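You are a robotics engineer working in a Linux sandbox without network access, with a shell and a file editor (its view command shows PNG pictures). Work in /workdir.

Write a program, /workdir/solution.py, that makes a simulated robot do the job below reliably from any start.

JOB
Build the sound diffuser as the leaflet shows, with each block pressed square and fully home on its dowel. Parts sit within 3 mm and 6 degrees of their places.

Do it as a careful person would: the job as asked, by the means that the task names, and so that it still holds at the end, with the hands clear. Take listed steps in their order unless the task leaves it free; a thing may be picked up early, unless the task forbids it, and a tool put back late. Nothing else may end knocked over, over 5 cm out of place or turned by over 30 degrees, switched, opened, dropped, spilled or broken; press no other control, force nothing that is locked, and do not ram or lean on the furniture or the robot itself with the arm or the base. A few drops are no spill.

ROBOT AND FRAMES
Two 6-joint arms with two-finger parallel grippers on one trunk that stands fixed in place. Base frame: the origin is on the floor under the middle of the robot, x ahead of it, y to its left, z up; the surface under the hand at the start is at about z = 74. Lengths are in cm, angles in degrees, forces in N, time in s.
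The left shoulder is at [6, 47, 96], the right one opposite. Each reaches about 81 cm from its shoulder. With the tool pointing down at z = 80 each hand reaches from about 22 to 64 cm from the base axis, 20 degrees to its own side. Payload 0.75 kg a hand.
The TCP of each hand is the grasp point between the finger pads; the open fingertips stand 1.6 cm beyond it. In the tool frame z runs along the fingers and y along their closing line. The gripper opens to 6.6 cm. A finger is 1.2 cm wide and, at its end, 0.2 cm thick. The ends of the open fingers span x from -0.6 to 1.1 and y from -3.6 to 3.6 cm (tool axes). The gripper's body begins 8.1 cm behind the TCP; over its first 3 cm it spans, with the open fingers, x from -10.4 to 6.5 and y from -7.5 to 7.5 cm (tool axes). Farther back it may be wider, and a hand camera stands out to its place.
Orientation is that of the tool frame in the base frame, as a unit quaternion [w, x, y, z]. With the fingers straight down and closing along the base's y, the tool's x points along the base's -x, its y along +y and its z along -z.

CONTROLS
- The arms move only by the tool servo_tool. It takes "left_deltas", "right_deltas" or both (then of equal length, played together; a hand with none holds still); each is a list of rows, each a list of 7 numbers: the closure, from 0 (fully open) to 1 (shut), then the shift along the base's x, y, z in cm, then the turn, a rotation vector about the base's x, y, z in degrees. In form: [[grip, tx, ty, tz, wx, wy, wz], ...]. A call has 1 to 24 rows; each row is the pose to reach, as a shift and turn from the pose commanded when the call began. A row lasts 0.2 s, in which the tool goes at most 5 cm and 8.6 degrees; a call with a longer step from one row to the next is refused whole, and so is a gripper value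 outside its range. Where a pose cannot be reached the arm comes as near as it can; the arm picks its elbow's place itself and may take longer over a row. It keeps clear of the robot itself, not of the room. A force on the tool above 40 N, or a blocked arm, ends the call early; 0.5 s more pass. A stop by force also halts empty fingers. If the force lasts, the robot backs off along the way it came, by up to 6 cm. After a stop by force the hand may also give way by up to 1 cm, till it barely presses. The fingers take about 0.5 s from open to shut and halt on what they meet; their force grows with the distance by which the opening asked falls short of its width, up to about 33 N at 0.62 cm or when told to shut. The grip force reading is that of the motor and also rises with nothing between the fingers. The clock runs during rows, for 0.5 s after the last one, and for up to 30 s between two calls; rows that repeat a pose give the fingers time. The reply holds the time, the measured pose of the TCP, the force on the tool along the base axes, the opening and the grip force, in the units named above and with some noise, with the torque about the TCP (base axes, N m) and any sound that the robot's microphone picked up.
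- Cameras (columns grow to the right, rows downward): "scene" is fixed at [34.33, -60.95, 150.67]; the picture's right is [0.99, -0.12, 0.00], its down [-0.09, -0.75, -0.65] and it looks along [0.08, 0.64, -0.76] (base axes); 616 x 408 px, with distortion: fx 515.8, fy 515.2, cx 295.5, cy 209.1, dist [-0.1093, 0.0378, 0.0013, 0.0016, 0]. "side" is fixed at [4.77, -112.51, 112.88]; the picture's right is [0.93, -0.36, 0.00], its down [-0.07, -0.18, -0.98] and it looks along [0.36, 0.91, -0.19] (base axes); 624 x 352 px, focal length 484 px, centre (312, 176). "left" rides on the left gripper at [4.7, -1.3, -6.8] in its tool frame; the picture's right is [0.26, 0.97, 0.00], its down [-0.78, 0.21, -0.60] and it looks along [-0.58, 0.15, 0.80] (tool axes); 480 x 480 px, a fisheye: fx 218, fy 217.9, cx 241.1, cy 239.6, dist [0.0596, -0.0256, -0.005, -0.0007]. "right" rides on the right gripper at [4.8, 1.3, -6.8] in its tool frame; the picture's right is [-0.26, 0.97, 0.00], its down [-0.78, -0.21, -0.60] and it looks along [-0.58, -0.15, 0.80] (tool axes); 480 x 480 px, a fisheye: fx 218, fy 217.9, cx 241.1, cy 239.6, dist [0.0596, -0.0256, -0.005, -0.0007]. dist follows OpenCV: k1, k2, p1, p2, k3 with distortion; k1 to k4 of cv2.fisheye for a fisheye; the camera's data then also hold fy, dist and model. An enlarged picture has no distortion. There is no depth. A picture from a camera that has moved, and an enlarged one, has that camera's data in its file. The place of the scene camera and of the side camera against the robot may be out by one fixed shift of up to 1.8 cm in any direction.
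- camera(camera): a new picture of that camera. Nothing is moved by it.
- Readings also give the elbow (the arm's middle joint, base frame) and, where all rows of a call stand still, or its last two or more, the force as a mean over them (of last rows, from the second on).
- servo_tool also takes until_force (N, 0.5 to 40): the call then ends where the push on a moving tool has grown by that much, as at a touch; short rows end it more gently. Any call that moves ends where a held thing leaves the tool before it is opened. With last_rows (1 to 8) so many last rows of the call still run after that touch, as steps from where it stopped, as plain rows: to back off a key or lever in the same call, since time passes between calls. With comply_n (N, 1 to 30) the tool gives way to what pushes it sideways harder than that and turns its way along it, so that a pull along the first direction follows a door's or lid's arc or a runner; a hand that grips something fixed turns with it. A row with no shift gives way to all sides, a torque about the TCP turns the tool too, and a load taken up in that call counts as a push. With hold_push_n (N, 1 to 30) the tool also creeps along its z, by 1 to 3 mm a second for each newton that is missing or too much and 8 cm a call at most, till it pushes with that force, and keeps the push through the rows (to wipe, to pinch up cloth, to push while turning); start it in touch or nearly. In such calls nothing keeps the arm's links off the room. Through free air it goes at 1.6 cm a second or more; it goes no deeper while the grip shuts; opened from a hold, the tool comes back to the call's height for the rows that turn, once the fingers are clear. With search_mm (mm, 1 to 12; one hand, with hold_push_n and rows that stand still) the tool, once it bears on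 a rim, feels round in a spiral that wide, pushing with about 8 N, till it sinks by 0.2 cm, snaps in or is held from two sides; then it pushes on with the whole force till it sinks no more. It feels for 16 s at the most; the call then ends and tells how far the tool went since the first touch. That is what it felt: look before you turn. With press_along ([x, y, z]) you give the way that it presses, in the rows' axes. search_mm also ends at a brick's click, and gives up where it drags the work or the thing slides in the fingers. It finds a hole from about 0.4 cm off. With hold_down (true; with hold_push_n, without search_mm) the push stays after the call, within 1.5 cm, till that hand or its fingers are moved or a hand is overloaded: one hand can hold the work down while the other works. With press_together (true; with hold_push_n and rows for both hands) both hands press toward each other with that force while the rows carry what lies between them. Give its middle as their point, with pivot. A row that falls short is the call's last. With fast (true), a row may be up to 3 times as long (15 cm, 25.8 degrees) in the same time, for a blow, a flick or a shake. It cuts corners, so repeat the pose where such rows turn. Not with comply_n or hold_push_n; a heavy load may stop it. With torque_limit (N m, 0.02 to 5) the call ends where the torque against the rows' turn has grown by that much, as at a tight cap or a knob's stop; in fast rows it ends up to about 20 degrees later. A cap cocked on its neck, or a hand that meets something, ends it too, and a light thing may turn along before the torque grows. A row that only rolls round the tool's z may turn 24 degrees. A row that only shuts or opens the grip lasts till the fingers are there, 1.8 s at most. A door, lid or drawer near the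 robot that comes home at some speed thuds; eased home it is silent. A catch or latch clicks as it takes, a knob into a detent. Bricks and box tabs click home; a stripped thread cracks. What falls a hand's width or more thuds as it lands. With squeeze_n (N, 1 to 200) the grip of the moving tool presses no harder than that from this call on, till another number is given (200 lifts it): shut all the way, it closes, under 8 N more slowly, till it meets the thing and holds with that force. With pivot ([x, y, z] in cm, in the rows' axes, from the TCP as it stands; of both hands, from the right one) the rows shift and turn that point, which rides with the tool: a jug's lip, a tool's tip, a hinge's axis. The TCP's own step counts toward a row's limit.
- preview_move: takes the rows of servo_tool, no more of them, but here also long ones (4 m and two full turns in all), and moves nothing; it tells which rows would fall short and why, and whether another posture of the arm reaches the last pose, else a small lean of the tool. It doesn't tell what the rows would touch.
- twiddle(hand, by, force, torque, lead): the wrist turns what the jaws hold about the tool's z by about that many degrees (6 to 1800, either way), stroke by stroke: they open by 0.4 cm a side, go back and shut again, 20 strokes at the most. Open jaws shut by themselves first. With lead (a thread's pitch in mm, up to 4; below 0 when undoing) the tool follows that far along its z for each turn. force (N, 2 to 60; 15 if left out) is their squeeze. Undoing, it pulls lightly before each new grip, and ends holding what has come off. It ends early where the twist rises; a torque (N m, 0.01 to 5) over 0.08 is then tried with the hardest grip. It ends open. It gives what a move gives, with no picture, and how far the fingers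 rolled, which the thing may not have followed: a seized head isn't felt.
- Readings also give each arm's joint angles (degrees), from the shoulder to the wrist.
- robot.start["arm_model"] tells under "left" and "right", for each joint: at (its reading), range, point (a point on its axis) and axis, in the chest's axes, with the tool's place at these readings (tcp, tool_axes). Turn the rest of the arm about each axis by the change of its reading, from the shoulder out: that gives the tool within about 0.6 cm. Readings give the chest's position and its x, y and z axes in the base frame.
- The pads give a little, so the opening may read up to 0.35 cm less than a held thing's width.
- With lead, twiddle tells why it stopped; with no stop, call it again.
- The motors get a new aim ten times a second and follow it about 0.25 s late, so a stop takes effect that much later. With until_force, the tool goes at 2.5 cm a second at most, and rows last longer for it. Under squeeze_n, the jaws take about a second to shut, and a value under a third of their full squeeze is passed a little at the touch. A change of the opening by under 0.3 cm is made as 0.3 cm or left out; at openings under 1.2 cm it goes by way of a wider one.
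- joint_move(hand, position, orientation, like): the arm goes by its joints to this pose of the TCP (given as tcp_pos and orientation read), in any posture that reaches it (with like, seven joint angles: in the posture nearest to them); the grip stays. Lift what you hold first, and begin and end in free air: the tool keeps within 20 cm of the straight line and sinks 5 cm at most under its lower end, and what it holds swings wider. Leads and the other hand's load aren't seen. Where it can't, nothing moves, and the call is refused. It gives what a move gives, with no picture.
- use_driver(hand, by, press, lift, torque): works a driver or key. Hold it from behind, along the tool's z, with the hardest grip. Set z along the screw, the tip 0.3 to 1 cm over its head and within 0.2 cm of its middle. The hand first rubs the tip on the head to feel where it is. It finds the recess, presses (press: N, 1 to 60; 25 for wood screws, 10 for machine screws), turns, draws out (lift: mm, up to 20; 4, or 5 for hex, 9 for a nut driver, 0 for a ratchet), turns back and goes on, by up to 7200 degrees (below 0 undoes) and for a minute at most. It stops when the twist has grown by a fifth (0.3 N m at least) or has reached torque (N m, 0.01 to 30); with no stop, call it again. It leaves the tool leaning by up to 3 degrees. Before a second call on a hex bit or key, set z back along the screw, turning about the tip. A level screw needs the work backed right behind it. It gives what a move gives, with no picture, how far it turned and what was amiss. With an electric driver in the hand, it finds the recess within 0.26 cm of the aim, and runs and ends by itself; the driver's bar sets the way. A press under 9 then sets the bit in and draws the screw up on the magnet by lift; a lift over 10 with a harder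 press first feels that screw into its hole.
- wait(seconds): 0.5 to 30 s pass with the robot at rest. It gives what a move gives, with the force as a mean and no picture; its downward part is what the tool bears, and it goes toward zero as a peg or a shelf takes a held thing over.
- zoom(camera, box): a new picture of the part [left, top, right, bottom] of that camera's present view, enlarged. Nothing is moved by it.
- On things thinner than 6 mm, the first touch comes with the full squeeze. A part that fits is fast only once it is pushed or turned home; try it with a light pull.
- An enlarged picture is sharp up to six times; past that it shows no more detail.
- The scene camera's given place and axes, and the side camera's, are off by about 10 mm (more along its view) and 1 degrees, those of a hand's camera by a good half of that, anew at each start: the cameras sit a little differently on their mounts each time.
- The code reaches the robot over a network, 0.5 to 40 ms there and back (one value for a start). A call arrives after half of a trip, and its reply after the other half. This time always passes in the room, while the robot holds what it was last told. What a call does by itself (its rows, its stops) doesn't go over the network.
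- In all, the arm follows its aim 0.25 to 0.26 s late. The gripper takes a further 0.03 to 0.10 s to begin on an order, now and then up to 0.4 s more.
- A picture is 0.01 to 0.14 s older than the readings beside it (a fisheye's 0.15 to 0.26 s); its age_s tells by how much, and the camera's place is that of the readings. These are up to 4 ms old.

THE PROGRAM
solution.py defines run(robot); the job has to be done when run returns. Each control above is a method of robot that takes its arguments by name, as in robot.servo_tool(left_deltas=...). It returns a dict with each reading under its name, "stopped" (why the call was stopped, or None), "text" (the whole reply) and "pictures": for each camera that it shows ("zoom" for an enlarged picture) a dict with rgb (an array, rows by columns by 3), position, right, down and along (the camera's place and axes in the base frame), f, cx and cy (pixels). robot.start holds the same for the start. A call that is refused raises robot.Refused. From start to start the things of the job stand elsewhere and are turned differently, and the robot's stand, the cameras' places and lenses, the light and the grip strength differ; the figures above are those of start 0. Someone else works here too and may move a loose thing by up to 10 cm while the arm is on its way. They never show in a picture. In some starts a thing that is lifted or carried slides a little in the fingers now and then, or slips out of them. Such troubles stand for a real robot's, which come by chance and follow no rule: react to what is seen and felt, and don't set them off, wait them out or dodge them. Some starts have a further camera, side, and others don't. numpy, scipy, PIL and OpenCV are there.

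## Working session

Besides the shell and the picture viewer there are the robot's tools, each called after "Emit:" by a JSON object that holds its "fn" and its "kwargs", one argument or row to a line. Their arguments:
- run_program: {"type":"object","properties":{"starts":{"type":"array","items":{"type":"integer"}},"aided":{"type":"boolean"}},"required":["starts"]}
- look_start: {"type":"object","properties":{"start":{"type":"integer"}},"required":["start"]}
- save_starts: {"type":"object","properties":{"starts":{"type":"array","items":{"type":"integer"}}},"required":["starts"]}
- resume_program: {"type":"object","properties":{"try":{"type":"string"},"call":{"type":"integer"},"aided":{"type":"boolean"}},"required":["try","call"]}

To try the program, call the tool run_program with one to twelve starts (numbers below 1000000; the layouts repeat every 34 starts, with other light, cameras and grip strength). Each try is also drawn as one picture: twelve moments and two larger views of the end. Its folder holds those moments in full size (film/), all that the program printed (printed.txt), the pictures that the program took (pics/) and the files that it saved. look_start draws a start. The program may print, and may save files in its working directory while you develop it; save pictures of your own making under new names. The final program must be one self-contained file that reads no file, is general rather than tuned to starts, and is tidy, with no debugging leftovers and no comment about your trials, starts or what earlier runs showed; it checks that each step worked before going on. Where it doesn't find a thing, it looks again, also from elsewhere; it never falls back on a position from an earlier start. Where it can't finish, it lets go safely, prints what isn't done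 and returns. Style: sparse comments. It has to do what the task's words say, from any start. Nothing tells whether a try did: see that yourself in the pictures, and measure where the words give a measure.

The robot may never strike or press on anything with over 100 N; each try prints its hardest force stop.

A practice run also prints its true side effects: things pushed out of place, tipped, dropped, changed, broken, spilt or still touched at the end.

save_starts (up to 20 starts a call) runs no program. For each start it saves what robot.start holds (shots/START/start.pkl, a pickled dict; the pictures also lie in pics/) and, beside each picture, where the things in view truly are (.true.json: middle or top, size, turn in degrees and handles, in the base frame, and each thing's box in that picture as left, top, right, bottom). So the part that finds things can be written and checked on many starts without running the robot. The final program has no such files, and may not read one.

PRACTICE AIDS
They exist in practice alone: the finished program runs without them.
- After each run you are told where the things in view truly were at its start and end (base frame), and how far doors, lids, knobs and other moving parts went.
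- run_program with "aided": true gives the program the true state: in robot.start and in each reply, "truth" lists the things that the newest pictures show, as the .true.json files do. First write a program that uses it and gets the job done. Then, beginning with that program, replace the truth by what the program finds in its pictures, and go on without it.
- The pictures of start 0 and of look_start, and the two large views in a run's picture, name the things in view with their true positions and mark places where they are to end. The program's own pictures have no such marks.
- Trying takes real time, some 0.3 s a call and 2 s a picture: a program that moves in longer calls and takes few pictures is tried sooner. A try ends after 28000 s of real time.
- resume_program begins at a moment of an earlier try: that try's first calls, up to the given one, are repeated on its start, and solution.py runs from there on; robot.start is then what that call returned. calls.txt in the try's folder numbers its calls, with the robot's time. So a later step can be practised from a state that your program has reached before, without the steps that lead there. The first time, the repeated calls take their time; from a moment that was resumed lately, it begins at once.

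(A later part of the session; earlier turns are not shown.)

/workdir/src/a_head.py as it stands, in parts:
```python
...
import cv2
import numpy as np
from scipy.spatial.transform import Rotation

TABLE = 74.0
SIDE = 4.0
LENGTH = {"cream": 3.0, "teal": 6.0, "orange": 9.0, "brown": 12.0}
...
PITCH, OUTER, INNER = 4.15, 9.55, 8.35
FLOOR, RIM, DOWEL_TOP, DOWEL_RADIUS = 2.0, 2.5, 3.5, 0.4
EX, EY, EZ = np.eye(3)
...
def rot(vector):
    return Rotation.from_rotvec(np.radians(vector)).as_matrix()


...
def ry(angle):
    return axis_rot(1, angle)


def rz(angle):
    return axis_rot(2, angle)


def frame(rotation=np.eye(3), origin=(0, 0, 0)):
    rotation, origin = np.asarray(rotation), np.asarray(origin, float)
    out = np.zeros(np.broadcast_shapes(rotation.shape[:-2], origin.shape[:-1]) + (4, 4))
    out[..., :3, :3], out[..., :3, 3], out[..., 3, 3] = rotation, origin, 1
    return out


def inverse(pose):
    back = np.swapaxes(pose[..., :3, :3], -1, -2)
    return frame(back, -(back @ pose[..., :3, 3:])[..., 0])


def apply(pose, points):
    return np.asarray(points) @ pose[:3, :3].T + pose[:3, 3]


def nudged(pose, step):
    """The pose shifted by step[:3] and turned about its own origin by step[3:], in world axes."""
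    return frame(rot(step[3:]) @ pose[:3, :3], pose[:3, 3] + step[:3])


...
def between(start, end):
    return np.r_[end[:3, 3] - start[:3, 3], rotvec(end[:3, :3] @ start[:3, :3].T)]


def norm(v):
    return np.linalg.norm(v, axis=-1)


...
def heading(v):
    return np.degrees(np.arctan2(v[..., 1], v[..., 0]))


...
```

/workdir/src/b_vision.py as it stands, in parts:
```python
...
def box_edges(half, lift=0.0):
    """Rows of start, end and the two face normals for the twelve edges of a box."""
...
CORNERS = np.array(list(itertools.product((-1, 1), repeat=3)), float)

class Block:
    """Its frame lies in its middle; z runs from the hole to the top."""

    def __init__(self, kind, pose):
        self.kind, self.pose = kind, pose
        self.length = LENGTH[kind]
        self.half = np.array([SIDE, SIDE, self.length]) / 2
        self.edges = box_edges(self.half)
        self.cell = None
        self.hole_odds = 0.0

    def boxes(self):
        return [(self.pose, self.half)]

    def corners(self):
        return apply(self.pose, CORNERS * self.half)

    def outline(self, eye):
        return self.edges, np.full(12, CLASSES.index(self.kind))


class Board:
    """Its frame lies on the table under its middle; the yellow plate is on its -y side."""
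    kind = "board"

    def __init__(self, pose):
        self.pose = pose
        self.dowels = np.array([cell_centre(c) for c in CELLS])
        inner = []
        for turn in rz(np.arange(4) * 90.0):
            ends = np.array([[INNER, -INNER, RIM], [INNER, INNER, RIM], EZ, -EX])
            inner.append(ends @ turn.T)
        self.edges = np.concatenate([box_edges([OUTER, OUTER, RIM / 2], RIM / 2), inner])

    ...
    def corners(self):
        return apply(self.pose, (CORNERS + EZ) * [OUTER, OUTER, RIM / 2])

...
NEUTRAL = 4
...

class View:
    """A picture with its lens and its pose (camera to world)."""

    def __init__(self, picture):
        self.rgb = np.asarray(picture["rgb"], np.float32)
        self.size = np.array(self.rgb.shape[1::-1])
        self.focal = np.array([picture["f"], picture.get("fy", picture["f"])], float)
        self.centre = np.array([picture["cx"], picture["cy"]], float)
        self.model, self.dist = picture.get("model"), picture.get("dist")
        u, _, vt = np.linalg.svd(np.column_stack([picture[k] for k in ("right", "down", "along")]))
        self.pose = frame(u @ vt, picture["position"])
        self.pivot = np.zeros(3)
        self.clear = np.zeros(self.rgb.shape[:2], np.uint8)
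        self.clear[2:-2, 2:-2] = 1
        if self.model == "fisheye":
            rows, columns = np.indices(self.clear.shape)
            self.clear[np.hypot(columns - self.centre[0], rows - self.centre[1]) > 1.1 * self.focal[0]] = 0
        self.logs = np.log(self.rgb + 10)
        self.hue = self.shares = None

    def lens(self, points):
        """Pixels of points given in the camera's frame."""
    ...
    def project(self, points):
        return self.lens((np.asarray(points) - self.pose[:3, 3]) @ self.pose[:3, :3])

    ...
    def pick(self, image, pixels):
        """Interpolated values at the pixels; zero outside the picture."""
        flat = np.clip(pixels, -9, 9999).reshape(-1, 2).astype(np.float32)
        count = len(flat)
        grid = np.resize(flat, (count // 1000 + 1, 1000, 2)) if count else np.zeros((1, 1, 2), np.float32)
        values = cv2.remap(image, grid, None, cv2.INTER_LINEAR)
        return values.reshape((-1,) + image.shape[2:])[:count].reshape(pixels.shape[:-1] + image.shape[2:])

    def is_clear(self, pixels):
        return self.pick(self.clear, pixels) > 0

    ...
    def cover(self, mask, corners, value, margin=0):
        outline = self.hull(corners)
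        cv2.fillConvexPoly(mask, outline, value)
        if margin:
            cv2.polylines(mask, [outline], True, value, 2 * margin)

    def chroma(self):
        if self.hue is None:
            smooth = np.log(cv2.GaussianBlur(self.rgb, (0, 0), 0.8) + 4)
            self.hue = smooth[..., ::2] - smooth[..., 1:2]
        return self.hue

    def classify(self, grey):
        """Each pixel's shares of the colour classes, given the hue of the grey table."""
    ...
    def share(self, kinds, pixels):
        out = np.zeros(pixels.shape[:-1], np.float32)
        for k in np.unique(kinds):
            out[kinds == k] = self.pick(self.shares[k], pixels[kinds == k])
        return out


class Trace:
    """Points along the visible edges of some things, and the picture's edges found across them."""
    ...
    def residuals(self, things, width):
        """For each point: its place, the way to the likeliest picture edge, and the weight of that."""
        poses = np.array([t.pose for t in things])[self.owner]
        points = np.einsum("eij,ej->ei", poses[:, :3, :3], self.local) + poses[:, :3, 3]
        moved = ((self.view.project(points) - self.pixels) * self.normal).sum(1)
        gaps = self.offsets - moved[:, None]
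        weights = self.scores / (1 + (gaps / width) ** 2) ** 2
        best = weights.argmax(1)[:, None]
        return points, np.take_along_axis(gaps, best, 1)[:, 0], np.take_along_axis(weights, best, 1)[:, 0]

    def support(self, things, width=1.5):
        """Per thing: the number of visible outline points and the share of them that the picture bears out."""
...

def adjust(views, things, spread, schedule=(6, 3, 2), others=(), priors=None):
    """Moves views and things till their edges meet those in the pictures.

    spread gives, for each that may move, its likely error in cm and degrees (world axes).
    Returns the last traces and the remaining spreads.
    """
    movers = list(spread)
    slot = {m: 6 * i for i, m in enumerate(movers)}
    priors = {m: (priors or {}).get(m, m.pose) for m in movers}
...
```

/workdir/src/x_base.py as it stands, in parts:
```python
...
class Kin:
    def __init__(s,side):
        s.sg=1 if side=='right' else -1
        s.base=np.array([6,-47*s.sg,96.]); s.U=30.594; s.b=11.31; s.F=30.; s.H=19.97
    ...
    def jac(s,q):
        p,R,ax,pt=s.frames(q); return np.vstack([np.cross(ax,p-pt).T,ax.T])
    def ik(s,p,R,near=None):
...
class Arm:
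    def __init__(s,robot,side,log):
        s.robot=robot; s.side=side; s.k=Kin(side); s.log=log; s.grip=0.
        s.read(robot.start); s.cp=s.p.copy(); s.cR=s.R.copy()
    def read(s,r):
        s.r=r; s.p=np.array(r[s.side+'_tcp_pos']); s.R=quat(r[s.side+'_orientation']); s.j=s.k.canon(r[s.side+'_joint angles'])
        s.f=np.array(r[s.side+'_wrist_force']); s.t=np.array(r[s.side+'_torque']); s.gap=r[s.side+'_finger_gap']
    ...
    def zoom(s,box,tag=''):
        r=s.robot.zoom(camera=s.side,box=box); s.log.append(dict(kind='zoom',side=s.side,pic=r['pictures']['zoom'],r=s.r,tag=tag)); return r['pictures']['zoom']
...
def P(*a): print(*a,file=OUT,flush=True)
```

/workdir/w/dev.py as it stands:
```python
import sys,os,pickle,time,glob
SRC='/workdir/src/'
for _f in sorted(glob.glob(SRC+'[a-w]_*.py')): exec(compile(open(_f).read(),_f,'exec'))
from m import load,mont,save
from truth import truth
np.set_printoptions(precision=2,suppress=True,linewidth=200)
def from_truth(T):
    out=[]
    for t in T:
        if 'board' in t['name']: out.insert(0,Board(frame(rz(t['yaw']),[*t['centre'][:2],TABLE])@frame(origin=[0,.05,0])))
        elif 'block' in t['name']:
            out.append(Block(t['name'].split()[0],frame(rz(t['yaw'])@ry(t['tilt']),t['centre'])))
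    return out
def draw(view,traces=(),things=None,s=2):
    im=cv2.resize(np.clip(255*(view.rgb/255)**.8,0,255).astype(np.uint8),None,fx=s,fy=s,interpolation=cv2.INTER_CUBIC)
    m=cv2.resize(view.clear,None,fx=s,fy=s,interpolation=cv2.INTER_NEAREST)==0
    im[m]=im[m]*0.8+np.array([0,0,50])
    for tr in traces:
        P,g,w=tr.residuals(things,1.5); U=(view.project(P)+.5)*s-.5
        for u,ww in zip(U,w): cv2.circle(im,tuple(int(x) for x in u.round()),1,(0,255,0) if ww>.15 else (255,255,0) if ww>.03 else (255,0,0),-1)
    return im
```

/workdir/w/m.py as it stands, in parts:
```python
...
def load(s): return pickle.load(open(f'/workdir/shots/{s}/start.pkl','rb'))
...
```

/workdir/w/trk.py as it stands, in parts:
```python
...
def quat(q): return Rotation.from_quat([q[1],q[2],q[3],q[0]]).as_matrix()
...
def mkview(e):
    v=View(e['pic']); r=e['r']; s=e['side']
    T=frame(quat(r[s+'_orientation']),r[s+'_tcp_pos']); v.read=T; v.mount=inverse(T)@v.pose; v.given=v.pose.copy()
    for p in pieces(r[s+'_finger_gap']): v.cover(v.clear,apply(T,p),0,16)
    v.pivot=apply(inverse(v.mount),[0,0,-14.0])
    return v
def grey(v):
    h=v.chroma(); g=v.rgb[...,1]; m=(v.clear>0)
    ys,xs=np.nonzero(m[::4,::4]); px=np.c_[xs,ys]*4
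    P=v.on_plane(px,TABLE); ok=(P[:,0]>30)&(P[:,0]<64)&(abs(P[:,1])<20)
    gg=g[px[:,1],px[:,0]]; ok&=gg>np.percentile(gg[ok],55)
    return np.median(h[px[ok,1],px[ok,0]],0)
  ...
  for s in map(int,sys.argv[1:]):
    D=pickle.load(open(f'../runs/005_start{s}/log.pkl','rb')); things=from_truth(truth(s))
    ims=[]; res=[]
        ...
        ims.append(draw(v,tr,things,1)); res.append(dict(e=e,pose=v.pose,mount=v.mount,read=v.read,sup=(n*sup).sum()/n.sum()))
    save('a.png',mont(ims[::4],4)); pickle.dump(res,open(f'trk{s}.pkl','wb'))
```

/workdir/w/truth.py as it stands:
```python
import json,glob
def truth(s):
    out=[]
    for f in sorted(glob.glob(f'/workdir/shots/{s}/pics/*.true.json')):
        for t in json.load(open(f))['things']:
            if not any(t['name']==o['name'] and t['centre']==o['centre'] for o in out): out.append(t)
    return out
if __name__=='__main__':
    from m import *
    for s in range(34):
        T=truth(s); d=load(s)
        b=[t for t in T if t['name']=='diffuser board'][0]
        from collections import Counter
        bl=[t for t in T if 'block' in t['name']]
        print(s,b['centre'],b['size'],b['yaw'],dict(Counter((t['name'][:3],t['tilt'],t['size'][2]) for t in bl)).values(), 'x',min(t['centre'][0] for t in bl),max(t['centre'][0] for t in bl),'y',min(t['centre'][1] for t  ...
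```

View /workdir/w/a.png

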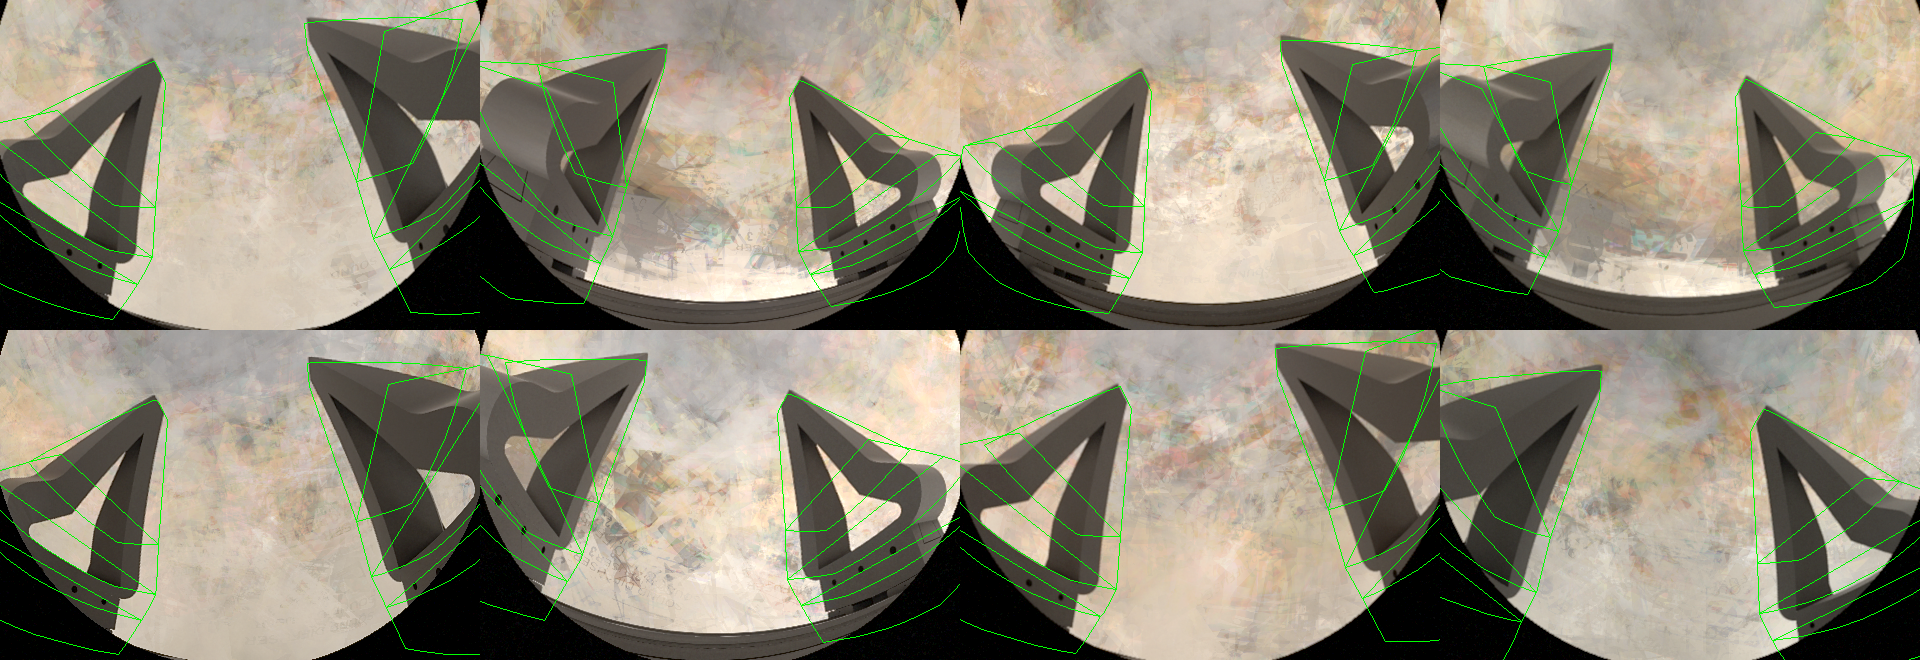

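```bash
cd /workdir/w; cat > stiff.py <<'EOF'
from dev import *
ns={}; exec(open('../src/x_base.py').read().split("class Arm")[0],ns); Kin=ns['Kin']; quat=ns['quat']
for s in (0,9):
  L=pickle.load(open(f'../runs/009_start{s}/log.pkl','rb'))['log']
  for side in ('right','left'):
    M=[e for e in L if 'q' in e and e['side']==side]; k=Kin(side)
    Q=np.array([k.ik(np.array(e['r'][side+'_tcp_pos']),quat(e['r'][side+'_orientation']),e['q']) for e in M]); C=np.array([e['q'] for e in M])
    T=np.array([k.jac(q).T@np.r_[np.array(e['r'][side+'_wrist_force'])/100,e['r'][side+'_torque']] for e,q in zip(M,Q)])
    o=[]
    for j in range(6):
        d=(Q-C)[:,j]; p=np.polyfit(d,T[:,j],1); o.append('%.2f %.2f r%.2f'%(*p,np.corrcoef(d,T[:,j])[0,1]))
    print(s,side,' | '.join(o))
print(M[-1]['r']['text'][:900])
e=pickle.load(open('trk0.pkl','rb'))[3]['e']; print([list(e['pic'][k]) for k in ('position','right')])
EOF
python stiff.py
cat > dims.py <<'EOF'
from trk import *
import trk
G=trk.Board.__init__.__globals__
# per-sample bias of the model's edges, by edge type
rows=[]; H={k:[] for k in CLASSES}
for s in (0,6,9,16):
    R=pickle.load(open(f'trk{s}.pkl','rb')); things=from_truth(truth(s))
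    V=[]
    for r in R[::2]:
        v=mkview(r['e']); v.pose=r['pose']; v.grey=grey(v); v.classify(v.grey); V.append(v)
    sp={v:[.3]*3+[1]*3 for v in V}; sp.update({t:[.1,.1,1e-3,1e-3,1e-3,1] for t in things})
    tr,_=adjust(V,things,sp,(3,2))
    for t in tr:
        v=t.view; P,g,w=t.residuals(things,1.0)
        sl=np.einsum('eij,ej->ei',v.project(P[:,None]+1e-3*np.eye(3))-v.project(P)[:,None],t.normal)/1e-3
        for i in range(len(P)):
            th=things[t.owner[i]]; rows.append((s,CLASSES.index(th.kind) if th.kind!='board' else -1,t.edge[i],*t.local[i],*(sl[i]@th.pose[:3,:3]),g[i],w[i],t.crease[i]))
        for th in things[1:]:
            m=np.zeros(v.clear.shape,np.uint8); v.cover(m,th.corners(),1); m=cv2.erode(m,np.ones((5,5)))
            for o in things:
                if o is not th: v.cover(m,o.corners(),0,2)
            m=(m>0)&(v.clear>0)
            H[th.kind].append(np.c_[v.chroma()[m]-v.grey,v.rgb[m][:,1]][::3])
pickle.dump((np.array(rows),{k:np.vstack(h) for k,h in H.items() if h}),open('dims.pkl','wb'))
EOF
python dims.py; python - <<'EOF'
import pickle,numpy as np
np.set_printoptions(precision=3,suppress=True,linewidth=200)
A,H=pickle.load(open('/workdir/w/dims.pkl','rb'))
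def fit(m,cols,name):
    X=np.array(cols).T[m]; w=A[m,10]; y=A[m,9]; p=np.linalg.solve(X.T*w@X,X.T*w@y); print(name,m.sum(),p,'rms',np.sqrt((w*(y-X@p)**2).sum()/w.sum()).round(2),'w',w.mean().round(2))
L=A[:,3:6]; S=A[:,6:9]; one=np.ones(len(A)); b=A[:,1]==-1; e=A[:,2]
out=np.sign(L[:,:2])*(np.abs(L[:,:2])>=np.abs(L[:,:2]).max(1,keepdims=True)-1e-6)
fit(b&(e<12)&(L[:,2]>2.49)&(A[:,11]==0),[(out*S[:,:2]).sum(1),S[:,2]],'outer top sil: d_out dz')
fit(b&(e<12)&(L[:,2]>2.49)&(A[:,11]==1),[(out*S[:,:2]).sum(1),S[:,2]],'outer top crease')
fit(b&(e<12)&(L[:,2]<.01),[(out*S[:,:2]).sum(1),S[:,2]],'outer bottom')
fit(b&(e>=12)&(e<16),[(out*S[:,:2]).sum(1),S[:,2]],'inner')
c=(np.round(L[:,:2]/4.15-.5)+.5); rad=(L[:,:2]-c*4.15)/.4
fit(b&(e>=16),[(c*S[:,:2]).sum(1),(rad*S[:,:2]).sum(1),S[:,2],S[:,0],S[:,1]],'dowel: dpitch drad dz dx dy')
for k,n in enumerate(('cream','teal','orange','brown')):
    h=np.array([2,2,1.5*(k+1)]); o=np.sign(L)*(np.abs(L)>h-1e-6)
    fit((A[:,1]==k)&(A[:,11]==0),[(o*S)[:,:2].sum(1),(o*S)[:,2],one],n+' dside dlen px')
    x=H[n]; x=x[x[:,2]>12]; m=np.median(x[:,:2],0); w=m/np.linalg.norm(m); a=x[:,:2]@w; c2=x[:,:2]@[-w[1],w[0]]
    print('   hue',m,'along',np.percentile(a,[5,16,50,84,95]),'across',np.percentile(c2,[5,16,50,84,95]),'g',np.percentile(x[:,2],[5,50,95]))
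EOF
```

```text
0 right 1.20 -0.04 r0.53 | 0.69 -0.41 r0.47 | 5.32 -1.68 r0.73 | 0.15 0.01 r0.21 | 1.45 -0.11 r0.22 | 0.06 -0.00 r0.33
0 left 0.55 0.03 r0.24 | 0.73 -0.68 r0.63 | 4.80 -1.83 r0.73 | 0.12 0.01 r0.17 | 0.47 -0.18 r0.09 | 0.04 -0.00 r0.20
9 right 1.02 -0.05 r0.51 | 0.60 -0.41 r0.43 | 5.66 -1.61 r0.76 | 0.09 -0.00 r0.13 | 0.74 -0.17 r0.14 | 0.05 0.00 r0.35
9 left 0.78 -0.00 r0.37 | 0.81 -0.78 r0.63 | 5.09 -1.67 r0.74 | 0.22 -0.02 r0.41 | 1.05 -0.11 r0.23 | 0.03 -0.01 r0.21
clock: 292.4
left_tcp_pos: [46.37, 13.36, 94.55]
left_orientation: [0.184, 0.159, 0.967, -0.081]
left_wrist_force: [2.0, -0.8, 0.5]
left_mean force: [2.46, -1.37, 1.08]
left_torque: [0.09, 0.17, 0.02]
left_finger_gap: 6.59
left_finger_force: 0.1
left_joint angles: [40.9, 20.7, 0.0, 86.9, -3.9, 49.5, 24.1]
left_elbow: [18.2, 36.39, 122.01]
right_tcp_pos: [24.89, -30.0, 103.51]
right_orientation: [-0.006, -0.343, 0.939, -0.002]
right_wrist_force: [-0.5, 0.9, 0.1]
right_mean force: [0.1, 0.04, 0.28]
right_torque: [0.0, 0.0, -0.04]
right_finger_gap: 6.59
right_finger_force: 0.1
right_joint angles: [42.0, -19.1, 0.0, 114.5, 0.1, 85.3, 1.8]
right_elbow: [2.91, -49.8, 126.29]
chest position: [-0.02, 0.01, 96.01]
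chest axes: [[1.0, 0.0, 0.0], [0.0, 1.0, 0.0], [0.0, 0.0, 1.0]]
[[np.float64(34.72), np.float64(-12.05), np.float64(100.96)], [np.float64(-0.9146), np.float64(-0.0106), np.float64(-0.4041)]]
outer top sil: d_out dz 6871 [ 0.032 -0.045] rms 0.16 w 0.67
outer top crease 2029 [0.008 0.012] rms 0.36 w 0.17
outer bottom 1937 [0.026 0.274] rms 0.19 w 0.55
inner 8244 [-0.002 -0.01 ] rms 0.43 w 0.21
dowel: dpitch drad dz dx dy 5708 [ 0.008 -0.028  0.029  0.001  0.003] rms 0.34 w 0.68
cream dside dlen px 4271 [ 0.003  0.001 -0.082] rms 0.24 w 0.75
   hue [ 0.126 -0.293] along [0.26  0.28  0.32  0.368 0.401] across [-0.013 -0.009 -0.001  0.011  0.022] g [ 43. 133. 181.]
teal dside dlen px 4198 [-0.004  0.006 -0.139] rms 0.23 w 0.82
   hue [-0.612 -0.009] along [0.369 0.479 0.612 0.718 0.77 ] across [-0.024 -0.013  0.     0.02   0.04 ] g [ 25.  70. 123.]
orange dside dlen px 7474 [-0.001  0.014 -0.157] rms 0.25 w 0.75
   hue [ 0.593 -0.572] along [0.607 0.69  0.825 0.957 1.036] across [-0.13  -0.08   0.     0.067  0.101] g [ 21.  68. 112.]
brown dside dlen px 7718 [ 0.008  0.021 -0.243] rms 0.24 w 0.56
   hue [ 0.26  -0.162] along [0.169 0.212 0.307 0.396 0.442] across [-0.056 -0.034 -0.001  0.02   0.031] g [16. 37. 60.]
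```

```bash
cd /workdir/src; python - <<'EOF'
import re
s=open('a_head.py').read()
s=s.replace("FLOOR, RIM, DOWEL_TOP, DOWEL_RADIUS = 2.0, 2.5, 3.5, 0.4","FEET, FLOOR, RIM, DOWEL_TOP, DOWEL_RADIUS = 0.3, 2.0, 2.5, 3.5, 0.38")
s=s.replace("import numpy as np\n","import numpy as np\nfrom scipy.linalg import block_diag\n")
s=s.replace('''    """The pose shifted by step[:3] and turned about its own origin by step[3:], in world axes."""
    return frame(rot(step[3:]) @ pose[:3, :3], pose[:3, 3] + step[:3])''','''    """The pose shifted by step[:3] and turned about its own origin by step[3:], in world axes."""
    step = np.asarray(step, float)
    return frame(rot(step[..., 3:]) @ pose[:3, :3], pose[:3, 3] + step[..., :3])''')
open('a_head.py','w').write(s)

s=open('b_vision.py').read()
a=s.index('class Block:'); b=s.index('    def boxes(self):')
s=s[:a]+'''class Posed:
    """Something with a pose that a fit may shift and turn."""
    size = 6
    carrier = None

    def nudge(self, step):
        self.pose = nudged(self.pose, step)


class Block(Posed):
    """Its frame lies in its middle; z runs from the hole to the top."""

    def __init__(self, kind, pose):
        self.kind, self.local = kind, pose
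        self.length = LENGTH[kind]
        self.half = np.array([SIDE, SIDE, self.length]) / 2
        self.edges = box_edges(self.half)
        self.cell = None
        self.hole_odds = self.doubt = 0.0

    @property
    def pose(self):
        return self.carrier.pose @ self.local if self.carrier else self.local

    @pose.setter
    def pose(self, pose):
        self.local = inverse(self.carrier.pose) @ pose if self.carrier else pose

    def ride(self, carrier):
        pose = self.pose
        self.carrier = carrier
        self.pose = pose

'''+s[b:]
s=s.replace("class Board:","class Board(Posed):").replace("class View:","class View(Posed):")
s=s.replace("box_edges([OUTER, OUTER, RIM / 2], RIM / 2)","box_edges([OUTER, OUTER, (RIM - FEET) / 2], (RIM + FEET) / 2)")
s=s.replace("        self.pose = pose\n        self.dowels","        self.pose, self.doubt = pose, 0.0\n        self.dowels")
s=s.replace("        self.size = np.array(self.rgb.shape[1::-1])\n","").replace("        self.pivot = np.zeros(3)\n","").replace("        self.logs = np.log(self.rgb + 10)\n","")
a=s.index('HUES = '); b=s.index('class View')
s=s[:a]+'''HUES = {"cream": ((0.125, -0.29), 0.07, 0.03), "teal": ((-0.62, -0.01), 0.2, 0.06),
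        "orange": ((0.59, -0.57), 0.17, 0.09), "brown": ((0.26, -0.16), 0.09, 0.045),
        "neutral": ((0.0, 0.02), 0.05, 0.045)}


'''+s[b:]
a=s.index('def adjust(')
s=s[:a]+'''def adjust(views, things, movers, covariance, schedule, others=(), moved=None):
    """Shifts the movers till the edges of the things meet those in the pictures.

    covariance is that of the movers' errors (cm and degrees, world axes) and schedule lists how many
    pixels each pass searches. Returns the last traces and the new covariance.
    """
    starts = np.cumsum([0] + [m.size for m in movers])
    slot = dict(zip(movers, starts))
    stiffness = np.linalg.inv(covariance)
    moved = np.zeros(starts[-1]) if moved is None else moved
    owners = [t if t in slot else t.carrier if t.carrier in slot else None for t in things]
    columns = np.array([slot.get(o, -1) for o in owners])
    for reach in schedule:
        boxes = [b for t in (*things, *others) for b in t.boxes()]
        traces = [Trace(v, things, boxes, reach) for v in views]
        for width in np.geomspace(max(reach * 0.8, 1.3), max(reach * 0.35, 1.0), 4):
            matrix, pull = stiffness.copy(), -stiffness @ moved
            origins = np.array([(o or t).pose[:3, 3] for o, t in zip(owners, things)])
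            for trace in traces:
                view = trace.view
                points, gaps, weights = trace.residuals(things, width)
                shifts = view.project(points[:, None] + 1e-3 * np.eye(3)) - view.project(points)[:, None]
                slope = np.einsum("eij,ej->ei", shifts, trace.normal) / 1e-3
                rows = np.zeros((len(points), len(moved)))
                if view in slot:
                    lever = points - view.pose[:3, 3]
                    rows[:, slot[view]:slot[view] + 6] = -np.c_[slope, np.radians(np.cross(lever, slope))]
                free = np.flatnonzero(columns[trace.owner] >= 0)
                lever = points[free] - origins[trace.owner[free]]
                rows[free[:, None], columns[trace.owner[free], None] + np.arange(6)] = \\
                    np.c_[slope[free], np.radians(np.cross(lever, slope[free]))]
                weighted = rows.T * weights / width ** 2
                matrix += weighted @ rows
                pull += weighted @ gaps
            step = np.linalg.solve(matrix, pull)
            moved = moved + step
            for m in movers:
                m.nudge(step[slot[m]:slot[m] + m.size])
    return traces, np.linalg.inv(matrix)


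def spread(*errors):
    return np.diag(np.square(np.array(errors, float)))


SCATTER = np.random.default_rng(0).normal(size=(2000, 6)) * np.linspace(0, 1.3, 2000)[:, None] ** 0.3


def best_step(view, things, others, mover, covariance):
    """Of many likely steps of the mover, the one that puts the things' colours where the picture has them."""
    trace = Trace(view, things, [b for t in (*things, *others) for b in t.boxes()], 1)
    use = np.flatnonzero(~trace.crease & (trace.kinds != NEUTRAL))
    if len(use) < 12:
        return np.zeros(6)
    use = use[::len(use) // 250 + 1]
    points, inset, kinds = trace.residuals(things, 1)[0][use], 3.0 * trace.normal[use], trace.kinds[use]
    steps = SCATTER @ np.linalg.cholesky(covariance).T
    change = nudged(mover.pose, steps) @ inverse(mover.pose)
    to_view = inverse(view.pose) @ (inverse(change) if mover is view else change)
    pixels = view.lens(np.einsum("sij,pj->psi", to_view[:, :3, :3], points) + to_view[:, :3, 3])
    gain = view.share(kinds, pixels - inset[:, None]) - view.share(kinds, pixels + inset[:, None])
    return steps[np.argmax(gain.mean(0) - 0.001 * norm(SCATTER) ** 2)]
'''
open('b_vision.py','w').write(s)
EOF
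cat > c_arm.py <<'EOF'


# ---------------------------------------------------------------- arms

UPPER, BEND, FOREARM, HAND = 30.594, 11.31, 30.0, 19.97
LOW = np.array([-110, -50, 23, -135, 12, -166.0])
HIGH = np.array([110, 68, 150, 135, 121, 166.0])
OPEN = 6.6
# Sections of a finger in the tool frame: z, half width, and its inner and outer face beyond half the gap.
FINGER = np.array([[1.7, 0.6, 0.0, 0.2], [-3.4, 2.35, 0.35, 2.55], [-5.3, 3.3, 0.5, 3.0],
                   [-6.5, 3.0, 0.6, 3.0], [-8.1, 2.1, 0.7, 2.9]])
# How far each joint rests from its command after it has turned backward and forward.
LAG = np.array([[0.17, 2.65, 0.58, 0.15, 0.32, 0.17], [-0.17, 0.33, -0.18, -0.15, -0.12, -0.17]])


def tool_pose(joints, base):
    q = np.moveaxis(joints, -1, 0)
    waist = rz(q[0])
    forearm = waist @ ry(q[1] + q[2])
    tool = forearm @ rz(q[3]) @ ry(q[4]) @ rz(q[5])
    return frame(tool, base + UPPER * (waist @ ry(q[1] + BEND))[..., 2] + FOREARM * forearm[..., 2] + HAND * tool[..., 2])


def joint_angles(pose, base):
    """The posture with the elbow up; out of reach, the elbow comes out straight."""
    reach = pose[..., :3, 3] - HAND * pose[..., :3, 2] - base
    bend = np.arccos(np.clip((norm(reach) ** 2 - UPPER ** 2 - FOREARM ** 2) / (2 * UPPER * FOREARM), -1, 1))
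    lean = np.arctan2(norm(reach[..., :2]), reach[..., 2])
    shoulder = np.degrees(lean - np.arctan2(FOREARM * np.sin(bend), UPPER + FOREARM * np.cos(bend))) - BEND
    elbow = np.degrees(bend) + BEND
    w = np.swapaxes(rz(heading(reach)) @ ry(shoulder + elbow), -1, -2) @ pose[..., :3, :3]
    wrist = np.degrees([np.arctan2(w[..., 1, 2], w[..., 0, 2]), np.arccos(np.clip(w[..., 2, 2], -1, 1)),
                        np.arctan2(w[..., 2, 1], -w[..., 2, 0])])
    return np.stack([heading(reach), shoulder, elbow, *wrist], -1)


def pointing(bearing, tilt, roll=0.0):
    """Fingers down and leaning by tilt toward the bearing; at roll 0 the camera is on the near side."""
    return rz(bearing) @ ry(180 - np.asarray(tilt)) @ rz(roll)


def finger_sections(gap):
    return np.array([[[[x, side * (gap / 2 + y), z] for x in (-half, half) for y in (inner, outer)]
                      for z, half, inner, outer in FINGER] for side in (-1, 1)])


class Halted(Exception):
    """A move ended early."""


class Arm:
    """One arm: its readings, its calibration and its moves, which make up for the joints' friction."""
    size = 15
    PRIOR = spread(1.5, 0.5, 0.5, 3.5, 1.2, 3, 0.7, 0.7, 0.7, 0.6, 0.6, 0.6, 0.45, 0.45, 0.35)

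    def __init__(self, robot, side):
        self.robot, self.side = robot, side
        self.sign = 1 if side == "right" else -1
        self.base = np.array([6.0, -47.0 * self.sign, 96.0])
        self.error = np.zeros(self.size)  # joint offsets, base shift, camera mount
        self.slack = np.eye(4)  # what the newest picture showed beyond the calibration
        self.lag = LAG.copy()
        self.opening, self.load, self.grey = OPEN, None, None
        self.read(robot.start)
        self.command, self.adrift = self.joints - self.lag[1], True
        self.mount = inverse(tool_pose(self.joints, self.base)) @ View(robot.start["pictures"][side]).pose

    def read(self, reply):
        w, x, y, z = reply[self.side + "_orientation"]
        pose = frame(Rotation.from_quat([x, y, z, w]).as_matrix(), reply[self.side + "_tcp_pos"])
        self.joints = joint_angles(pose, self.base)
        self.gap = reply[self.side + "_finger_gap"]
        self.force = np.array(reply.get(self.side + "_mean force", reply[self.side + "_wrist_force"]))

    def nudge(self, step):
        self.error = self.error + step

    def forward(self, joints):
        return self.slack @ tool_pose(joints + self.error[:6], self.base + self.error[6:9])

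    def solve(self, pose):
        return joint_angles(inverse(self.slack) @ pose, self.base + self.error[6:9]) - self.error[:6]

    def reaches(self, pose, spare=0.0):
        joints = self.solve(pose)
        return ((joints > LOW + spare) & (joints < HIGH - spare)).all(-1)

    @property
    def pose(self):
        return self.forward(self.joints)

    def lens_pose(self):
        return nudged(self.mount, self.error[9:])

    def lens_slopes(self):
        """How the camera's pose depends on the calibration."""
        here, columns = self.pose @ self.lens_pose(), []
        for step in 1e-3 * np.eye(self.size):
            self.nudge(step)
            columns.append(between(here, self.pose @ self.lens_pose()) / 1e-3)
            self.nudge(-step)
        return np.transpose(columns)

    def picture(self, box=None):
        if box is None:
            view = View(self.robot.camera(camera=self.side)["pictures"][self.side])
        else:
            view = View(self.robot.zoom(camera=self.side, box=[int(v) for v in box])["pictures"]["zoom"])
        self.joints = joint_angles(view.pose @ inverse(self.mount), self.base)
        return view

    def send(self, commands, **options):
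        start = tool_pose(self.command, self.base)
        poses = tool_pose(np.array(commands), self.base)
        rows = [[float(1 - self.opening / OPEN), *map(float, between(start, p))] for p in poses]
        reply = self.robot.servo_tool(**{self.side + "_deltas": rows}, **options)
        self.read(reply)
        self.command = commands[-1]
        if reply["stopped"]:
            self.command, self.adrift = self.joints - self.lag[1], True
            raise Halted(reply["stopped"])
        return reply

    def anchor(self):
        """Makes the commanded pose known again; for free air."""
        if self.adrift:
            self.command = self.joints - self.lag[0]
            pose = tool_pose(self.command, self.base)
            x, y, z, w = map(float, Rotation.from_matrix(pose[:3, :3]).as_quat())
            self.read(self.robot.joint_move(hand=self.side, position=pose[:3, 3].tolist(), orientation=[w, x, y, z]))
            self.adrift = False

    def follow(self, path, pace=1.0, learn=True):
        """Goes smoothly along a path of postures."""
        path = np.vstack([self.joints, path])
        poses = tool_pose(path, self.base)
        turns = Rotation.from_matrix(poses[1:, :3, :3] @ poses[:-1, :3, :3].transpose(0, 2, 1)).magnitude()
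        effort = np.maximum(norm(np.diff(poses[:, :3, 3], axis=0)) / 3.6, np.degrees(turns) / 6.5) / pace
        effort = np.r_[0, np.cumsum(effort + 1e-6)]
        parts = int(effort[-1] / 17) + 1
        count = int(1.15 * effort[-1] / parts) + 3
        ramp = min(2.5, count / 2)
        speed = np.minimum(np.minimum(np.arange(count) + 0.8, count - np.arange(count) - 0.6) / ramp, 1)
        for part in range(parts):
            marks = (part + np.cumsum(speed) / speed.sum()) * effort[-1] / parts
            self.pursue(np.transpose([np.interp(marks, effort, q) for q in path.T]), learn)

    def pursue(self, postures, learn):
        at, command, run, commands = self.joints, self.command, np.zeros(6), []
        for posture in postures:
            step = np.where(np.abs(posture - at) > 0.025, posture - at, 0)
            run = np.where(step * run < 0, step, run + step)
            wanted = np.where(step == 0, command, posture - np.where(step > 0, self.lag[1], self.lag[0]))
            jump = between(tool_pose(command, self.base), tool_pose(wanted, self.base))
            pieces = int(max(norm(jump[:3]) / 4.8, norm(jump[3:]) / 8.3)) + 1
            commands += list(np.linspace(command, wanted, pieces + 1)[1:])
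            at, command = at + step, wanted
        commands.append(command)
        for first in range(0, len(commands), 24):
            self.send(commands[first:first + 24])
        if learn and not self.adrift:
            for way, moved in enumerate((run < -0.25, run > 0.25)):
                seen = np.clip(self.joints - command, LAG[way] - 0.6, LAG[way] + 0.6)
                self.lag[way] += 0.25 * moved * (seen - self.lag[way])

    def line(self, pose, pace=0.5, learn=True):
        steps = np.linspace(0, 1, 13)[1:, None] * between(self.pose, pose)
        self.follow(self.solve(nudged(self.pose, steps)), pace, learn)

    def settle(self, pose, point=(0, 0, 0), tolerance=0.1, tries=2):
        """Corrects what is left of the error at a point of the tool frame."""
        for _ in range(tries):
            miss = (apply(pose, point) - apply(self.pose, point)) * [1, 1, 0.5]
            if norm(miss) < tolerance and norm(between(self.pose, pose)[3:]) < 0.4 + 3 * tolerance:
                break
            self.line(pose)

    def grip(self, opening):
        self.opening = opening
        self.send([self.command])
EOF
cat > d_map.py <<'EOF'


# ---------------------------------------------------------------- the map

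def resting(shift, turn):
    return spread(shift, shift, 0.003, 0.01, 0.01, turn)


class Map:
    """The board, the blocks and the arms' calibrations, refined together with every picture."""

    def __init__(self, arms):
        self.arms, self.members = arms, list(arms)
        self.covariance = block_diag(*[a.PRIOR for a in arms])
        self.board, self.blocks = None, []

    def things(self):
        return [self.board] * (self.board is not None) + [b for b in self.blocks if b.carrier not in self.arms]

    def loose(self):
        return [b for b in self.blocks if b.carrier is None]

    def span(self, member):
        first = sum(m.size for m in self.members[:self.members.index(member)])
        return slice(first, first + member.size)

    def forget(self, member):
        if member in self.members:
            span = self.span(member)
            self.covariance = np.delete(np.delete(self.covariance, span, 0), span, 1)
            self.members.remove(member)

    def loosen(self, member, covariance):
        self.forget(member)
        self.members.append(member)
        self.covariance = block_diag(self.covariance, covariance)

    def look(self, arm, box=None):
        """Takes a picture with the hand's camera and brings the map up to date with it."""
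        view = arm.picture(box)
        arm.slack = np.eye(4)
        view.pose = arm.lens_pose()
        sure = self.covariance[self.span(arm), self.span(arm)].diagonal()[9:12].max() < 0.15 ** 2
        for finger in finger_sections(arm.gap):
            for piece in zip(finger, finger[1:]):
                view.cover(view.clear, np.vstack(piece), 0, int(view.focal[0] * (0.025 if sure else 0.1)))
        if arm.grey is None:
            view.pose = arm.pose @ arm.lens_pose()
            arm.grey = table_hue(view)
        view.classify(arm.grey)
        if arm.load:
            self.see_load(arm, view)
        view.pose = arm.pose @ arm.lens_pose()
        if self.board:
            self.track(arm, view)
        return view

    def see_load(self, arm, view):
        """Measures how the block sits in the fingers, then masks it."""
        load = arm.load
        view.pose = arm.lens_pose()
        load.seen = 0.0
        for wide in (False, True):
            twin = Block(load.kind, load.local)
            errors = spread(1.2, 0.15, 1.2, 3, 16, 3) if wide else spread(0.3, 0.1, 0.3, 1.5, 3, 1.5)
            if wide:
                twin.nudge(best_step(view, [twin], (), twin, errors))
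            scale = view.focal[0] / 218
            traces, _ = adjust([view], [twin], [twin], errors, (10 * scale, 5 * scale, 2))
            count, seen = traces[0].support([twin])
            if count[0] > 10 and seen[0] > load.seen:
                best, load.seen = twin.pose, seen[0]
            if load.seen > 0.75:
                break
        if load.seen > 0.4:
            load.local = best
        view.cover(view.clear, apply(load.local, CORNERS * load.half), 0, 4)

    def track(self, arm, view):
        things = self.things()
        for thing in things:
            if thing in self.members:
                self.covariance[self.span(thing), self.span(thing)] += resting(0.02, 0.15 if thing.kind != "board" else 0.05)
        slopes = np.zeros((6, len(self.covariance)))
        slopes[:, self.span(arm)] = arm.lens_slopes()
        shared = slopes @ self.covariance
        own = shared @ slopes.T + spread(0.06, 0.06, 0.06, 0.15, 0.15, 0.15)
        joint = np.block([[own, shared], [shared.T, self.covariance]])
        moved, schedule = np.zeros(len(joint)), (7, 3, 2)
        if own.diagonal()[3:].max() > 0.6 ** 2:
            moved[:6], schedule = best_step(view, things, (), view, own), (12, 7, 3, 2)
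            view.nudge(moved[:6])
        traces, joint = adjust([view], things, [view] + self.members, joint, schedule, moved=moved)
        self.covariance = (joint[6:, 6:] + joint[6:, 6:].T) / 2
        arm.slack = view.pose @ inverse(arm.pose @ arm.lens_pose())
        view.trace, view.things = traces[0], things
        view.support = dict(zip(things, zip(*traces[0].support(things))))


def table_hue(view):
    """The hue of the grey table, from the lighter half of what lies before the robot."""
    ground = np.stack(np.meshgrid(np.arange(32, 62.0), np.arange(-18, 18.0), TABLE), -1).reshape(-1, 3)
    pixels = view.project(ground)
    pixels = pixels[view.is_clear(pixels)]
    light = view.pick(view.rgb, pixels)[:, 1]
    return np.median(view.pick(view.chroma(), pixels)[light >= np.median(light)], axis=0)
EOF
cat > x_dev.py <<'EOF'


# ---- development helpers
import pickle, time, traceback
np.set_printoptions(precision=2, suppress=True, linewidth=200)
OUT = open('out.txt', 'w')
def P(*a): print(*a, file=OUT, flush=True)
def from_truth(T):
    out = []
    for t in T:
        if 'board' in t['name']: out.insert(0, Board(frame(rz(t['yaw']), [*t['centre'][:2], TABLE]) @ frame(origin=[0, .05, 0])))
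        elif 'block' in t['name']: out.append(Block(t['name'].split()[0], frame(rz(t['yaw']) @ ry(t['tilt']), t['centre'])))
    return out
def drawn(view, s=1):
    im = cv2.resize(np.clip(255 * (view.rgb / 255) ** .8, 0, 255).astype(np.uint8), None, fx=s, fy=s, interpolation=cv2.INTER_CUBIC)
    if hasattr(view, 'trace'):
        Q, g, w = view.trace.residuals(view.things, 1.5); U = (view.project(Q) + .5) * s - .5
        for u, ww in zip(U, w): cv2.circle(im, tuple(int(x) for x in u.round()), s // 2, (0, 255, 0) if ww > .15 else (255, 255, 0) if ww > .03 else (255, 0, 0), -1)
    return im
EOF
```

```text
(no output)
```

```bash
cd /workdir/w; cat > ekf.py <<'EOF'
from dev import *
class Fake:
    def camera(s,camera): return dict(pictures={camera:s.pic})
for s in map(int,sys.argv[1:]):
    D=pickle.load(open(f'../runs/005_start{s}/log.pkl','rb')); R=Fake(); R.start=D['start']
    arms={h:Arm(R,h) for h in ('left','right')}; M=Map(list(arms.values())); T=from_truth(truth(s))
    M.board=T[0]; M.blocks=T[1:]
    for t in T: M.loosen(t,resting(.3,1))
    for i,e in enumerate([e for e in D['log'] if e['kind']=='pic']):
        a=arms[e['side']]; R.pic=e['pic']; a.read(e['r']); t0=time.time()
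        a.slack=np.eye(4); pred=a.pose
        v=M.look(a); n,sup=np.array(list(v.support.values())).T
        if i%22 in (0,1,2,3,4,5,6,8,12,21): print(s,a.side[0],i%22,'surprise',between(pred,a.pose),'mount',a.error[9:12],'sd',np.sqrt(M.covariance[M.span(a),M.span(a)].diagonal())[9:12],'%.2f'%((n*sup).sum()/n.sum()),'%.2fs'%(time.time()-t0))
EOF
python ekf.py 0 16
```

```text
0 r 0 surprise [ 0.42 -0.23 -0.08  2.58  1.67 -2.  ] mount [-0.24  0.    0.02] sd [0.51 0.5  0.5 ] 0.86 0.14s
0 r 1 surprise [-0.09  0.05 -0.01  0.02  0.16 -0.07] mount [-0.48 -0.01  0.12] sd [0.28 0.37 0.28] 0.88 0.07s
0 r 2 surprise [-0.24 -0.1  -0.29 -0.08  0.53 -0.04] mount [-0.68  0.28 -0.07] sd [0.07 0.07 0.2 ] 0.91 0.19s
0 r 3 surprise [ 0.08  0.21  0.13  0.05  0.02 -0.  ] mount [-0.66  0.26 -0.03] sd [0.06 0.06 0.19] 0.93 0.07s
0 r 4 surprise [-0.01  0.21  0.02 -0.14 -0.09 -0.02] mount [-0.67  0.26 -0.01] sd [0.05 0.06 0.17] 0.90 0.10s
0 r 5 surprise [-0.17  0.2   0.13  0.1   0.15 -0.11] mount [-0.7   0.28  0.03] sd [0.05 0.05 0.16] 0.91 0.07s
0 r 6 surprise [-0.06  0.24  0.04 -0.07  0.03  0.6 ] mount [-0.69  0.28  0.09] sd [0.04 0.05 0.11] 0.90 0.07s
0 r 8 surprise [ 0.05  0.21  0.05  0.04  0.13 -0.11] mount [-0.67  0.27  0.11] sd [0.04 0.04 0.1 ] 0.87 0.07s
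0 r 12 surprise [ 0.04  0.08 -0.02 -0.02  0.2   0.13] mount [-0.68  0.29  0.11] sd [0.03 0.04 0.09] 0.93 0.07s
0 r 21 surprise [-0.    0.2   0.12  0.07  0.04 -0.13] mount [-0.69  0.29  0.14] sd [0.02 0.03 0.07] 0.87 0.07s
0 l 0 surprise [ 0.18 -0.64  0.39  0.51 -0.7  -2.23] mount [ 0.33 -0.26 -0.2 ] sd [0.5  0.53 0.49] 0.91 0.27s
0 l 1 surprise [-0.36  0.38 -0.06 -0.54  0.15  0.35] mount [ 0.71 -0.78 -0.1 ] sd [0.07 0.1  0.48] 0.89 0.15s
0 l 2 surprise [ 0.1   0.   -0.16  0.25 -0.16 -0.01] mount [ 0.68 -0.74 -0.28] sd [0.06 0.07 0.36] 0.90 0.07s
0 l 3 surprise [ 0.09  0.04  0.01 -0.13  0.08  0.31] mount [ 0.68 -0.73 -0.28] sd [0.04 0.06 0.35] 0.87 0.07s
0 l 4 surprise [ 0.04 -0.03  0.08 -0.14  0.15  0.19] mount [ 0.68 -0.73 -0.27] sd [0.04 0.05 0.27] 0.92 0.07s
0 l 5 surprise [ 0.23 -0.09 -0.06 -0.1   0.07  0.02] mount [ 0.69 -0.76 -0.47] sd [0.04 0.05 0.24] 0.89 0.07s
0 l 6 surprise [ 0.08 -0.03 -0.13  0.13  0.25 -0.24] mount [ 0.68 -0.74 -0.55] sd [0.04 0.05 0.22] 0.91 0.07s
0 l 8 surprise [ 0.05  0.03  0.07  0.05 -0.18 -0.12] mount [ 0.68 -0.73 -0.54] sd [0.03 0.04 0.21] 0.90 0.07s
0 l 12 surprise [ 0.08 -0.01  0.01 -0.01  0.13  0.25] mount [ 0.68 -0.74 -0.55] sd [0.03 0.04 0.17] 0.90 0.07s
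0 l 21 surprise [ 0.08  0.04 -0.   -0.01  0.02  0.14] mount [ 0.68 -0.75 -0.54] sd [0.02 0.04 0.09] 0.91 0.07s
16 r 0 surprise [-0.76  0.56 -0.1   4.04  3.53 -1.76] mount [-0.13  0.38  0.05] sd [0.54 0.48 0.49] 0.93 0.36s
16 r 1 surprise [ 1.06 -0.69 -0.01 -0.24 -0.04  0.27] mount [-0.94 -0.05  0.03] sd [0.14 0.14 0.49] 0.91 0.22s
16 r 2 surprise [ 0.27 -0.04 -0.03 -0.    0.04 -0.18] mount [-0.93 -0.07  0.09] sd [0.12 0.13 0.32] 0.93 0.07s
16 r 3 surprise [ 0.11 -0.02  0.16  0.28 -0.32  0.13] mount [-0.91 -0.04  0.29] sd [0.09 0.11 0.2 ] 0.89 0.06s
16 r 4 surprise [ 0.01  0.08 -0.06 -0.23 -0.    0.1 ] mount [-0.89 -0.01  0.25] sd [0.05 0.07 0.18] 0.92 0.07s
16 r 5 surprise [ 0.11 -0.04 -0.03  0.18 -0.03  0.05] mount [-0.89 -0.02  0.29] sd [0.05 0.07 0.17] 0.91 0.06s
16 r 6 surprise [ 0.04  0.09 -0.14 -0.04 -0.05  0.08] mount [-0.88  0.02  0.21] sd [0.04 0.06 0.14] 0.92 0.05s
16 r 8 surprise [ 0.17 -0.06  0.    0.21 -0.06 -0.14] mount [-0.88  0.02  0.22] sd [0.04 0.05 0.13] 0.92 0.08s
16 r 12 surprise [ 0.01  0.15  0.04 -0.06  0.05 -0.14] mount [-0.91  0.02  0.26] sd [0.03 0.03 0.1 ] 0.91 0.06s
16 r 21 surprise [ 0.21  0.12 -0.14 -0.    0.05 -0.14] mount [-0.91  0.01  0.27] sd [0.02 0.03 0.07] 0.91 0.07s
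16 l 0 surprise [-0.13 -0.2  -0.56  0.    0.64 -0.06] mount [0.01 0.02 0.25] sd [0.54 0.47 0.48] 0.90 0.16s
16 l 1 surprise [ 0.31  0.21  0.01  0.16 -0.36 -0.07] mount [-0.31  0.05  0.24] sd [0.08 0.1  0.48] 0.86 0.20s
16 l 2 surprise [-0.22 -0.23  0.58 -0.11 -0.19 -0.58] mount [-0.24  0.    0.89] sd [0.06 0.06 0.17] 0.90 0.09s
16 l 3 surprise [ 0.14 -0.07 -0.02 -0.15  0.02  0.2 ] mount [-0.26  0.02  0.89] sd [0.05 0.05 0.17] 0.92 0.09s
16 l 4 surprise [-0.11 -0.21  0.21 -0.13  0.01  0.14] mount [-0.25  0.05  0.98] sd [0.05 0.05 0.15] 0.94 0.08s
16 l 5 surprise [ 0.01  0.02 -0.01 -0.02 -0.03 -0.13] mount [-0.26  0.04  1.  ] sd [0.04 0.05 0.14] 0.92 0.08s
16 l 6 surprise [ 0.09 -0.13 -0.   -0.22  0.03  0.13] mount [-0.26  0.05  0.99] sd [0.04 0.05 0.12] 0.92 0.07s
16 l 8 surprise [-0.18  0.04 -0.1   0.07  0.09 -0.27] mount [-0.28  0.07  1.03] sd [0.03 0.04 0.11] 0.93 0.09s
16 l 12 surprise [-0.05 -0.05 -0.05 -0.21 -0.03 -0.09] mount [-0.28  0.06  1.01] sd [0.03 0.04 0.1 ] 0.93 0.06s
16 l 21 surprise [ 0.05 -0.04 -0.    0.04 -0.06 -0.08] mount [-0.29  0.06  1.01] sd [0.02 0.03 0.08] 0.91 0.08s
```

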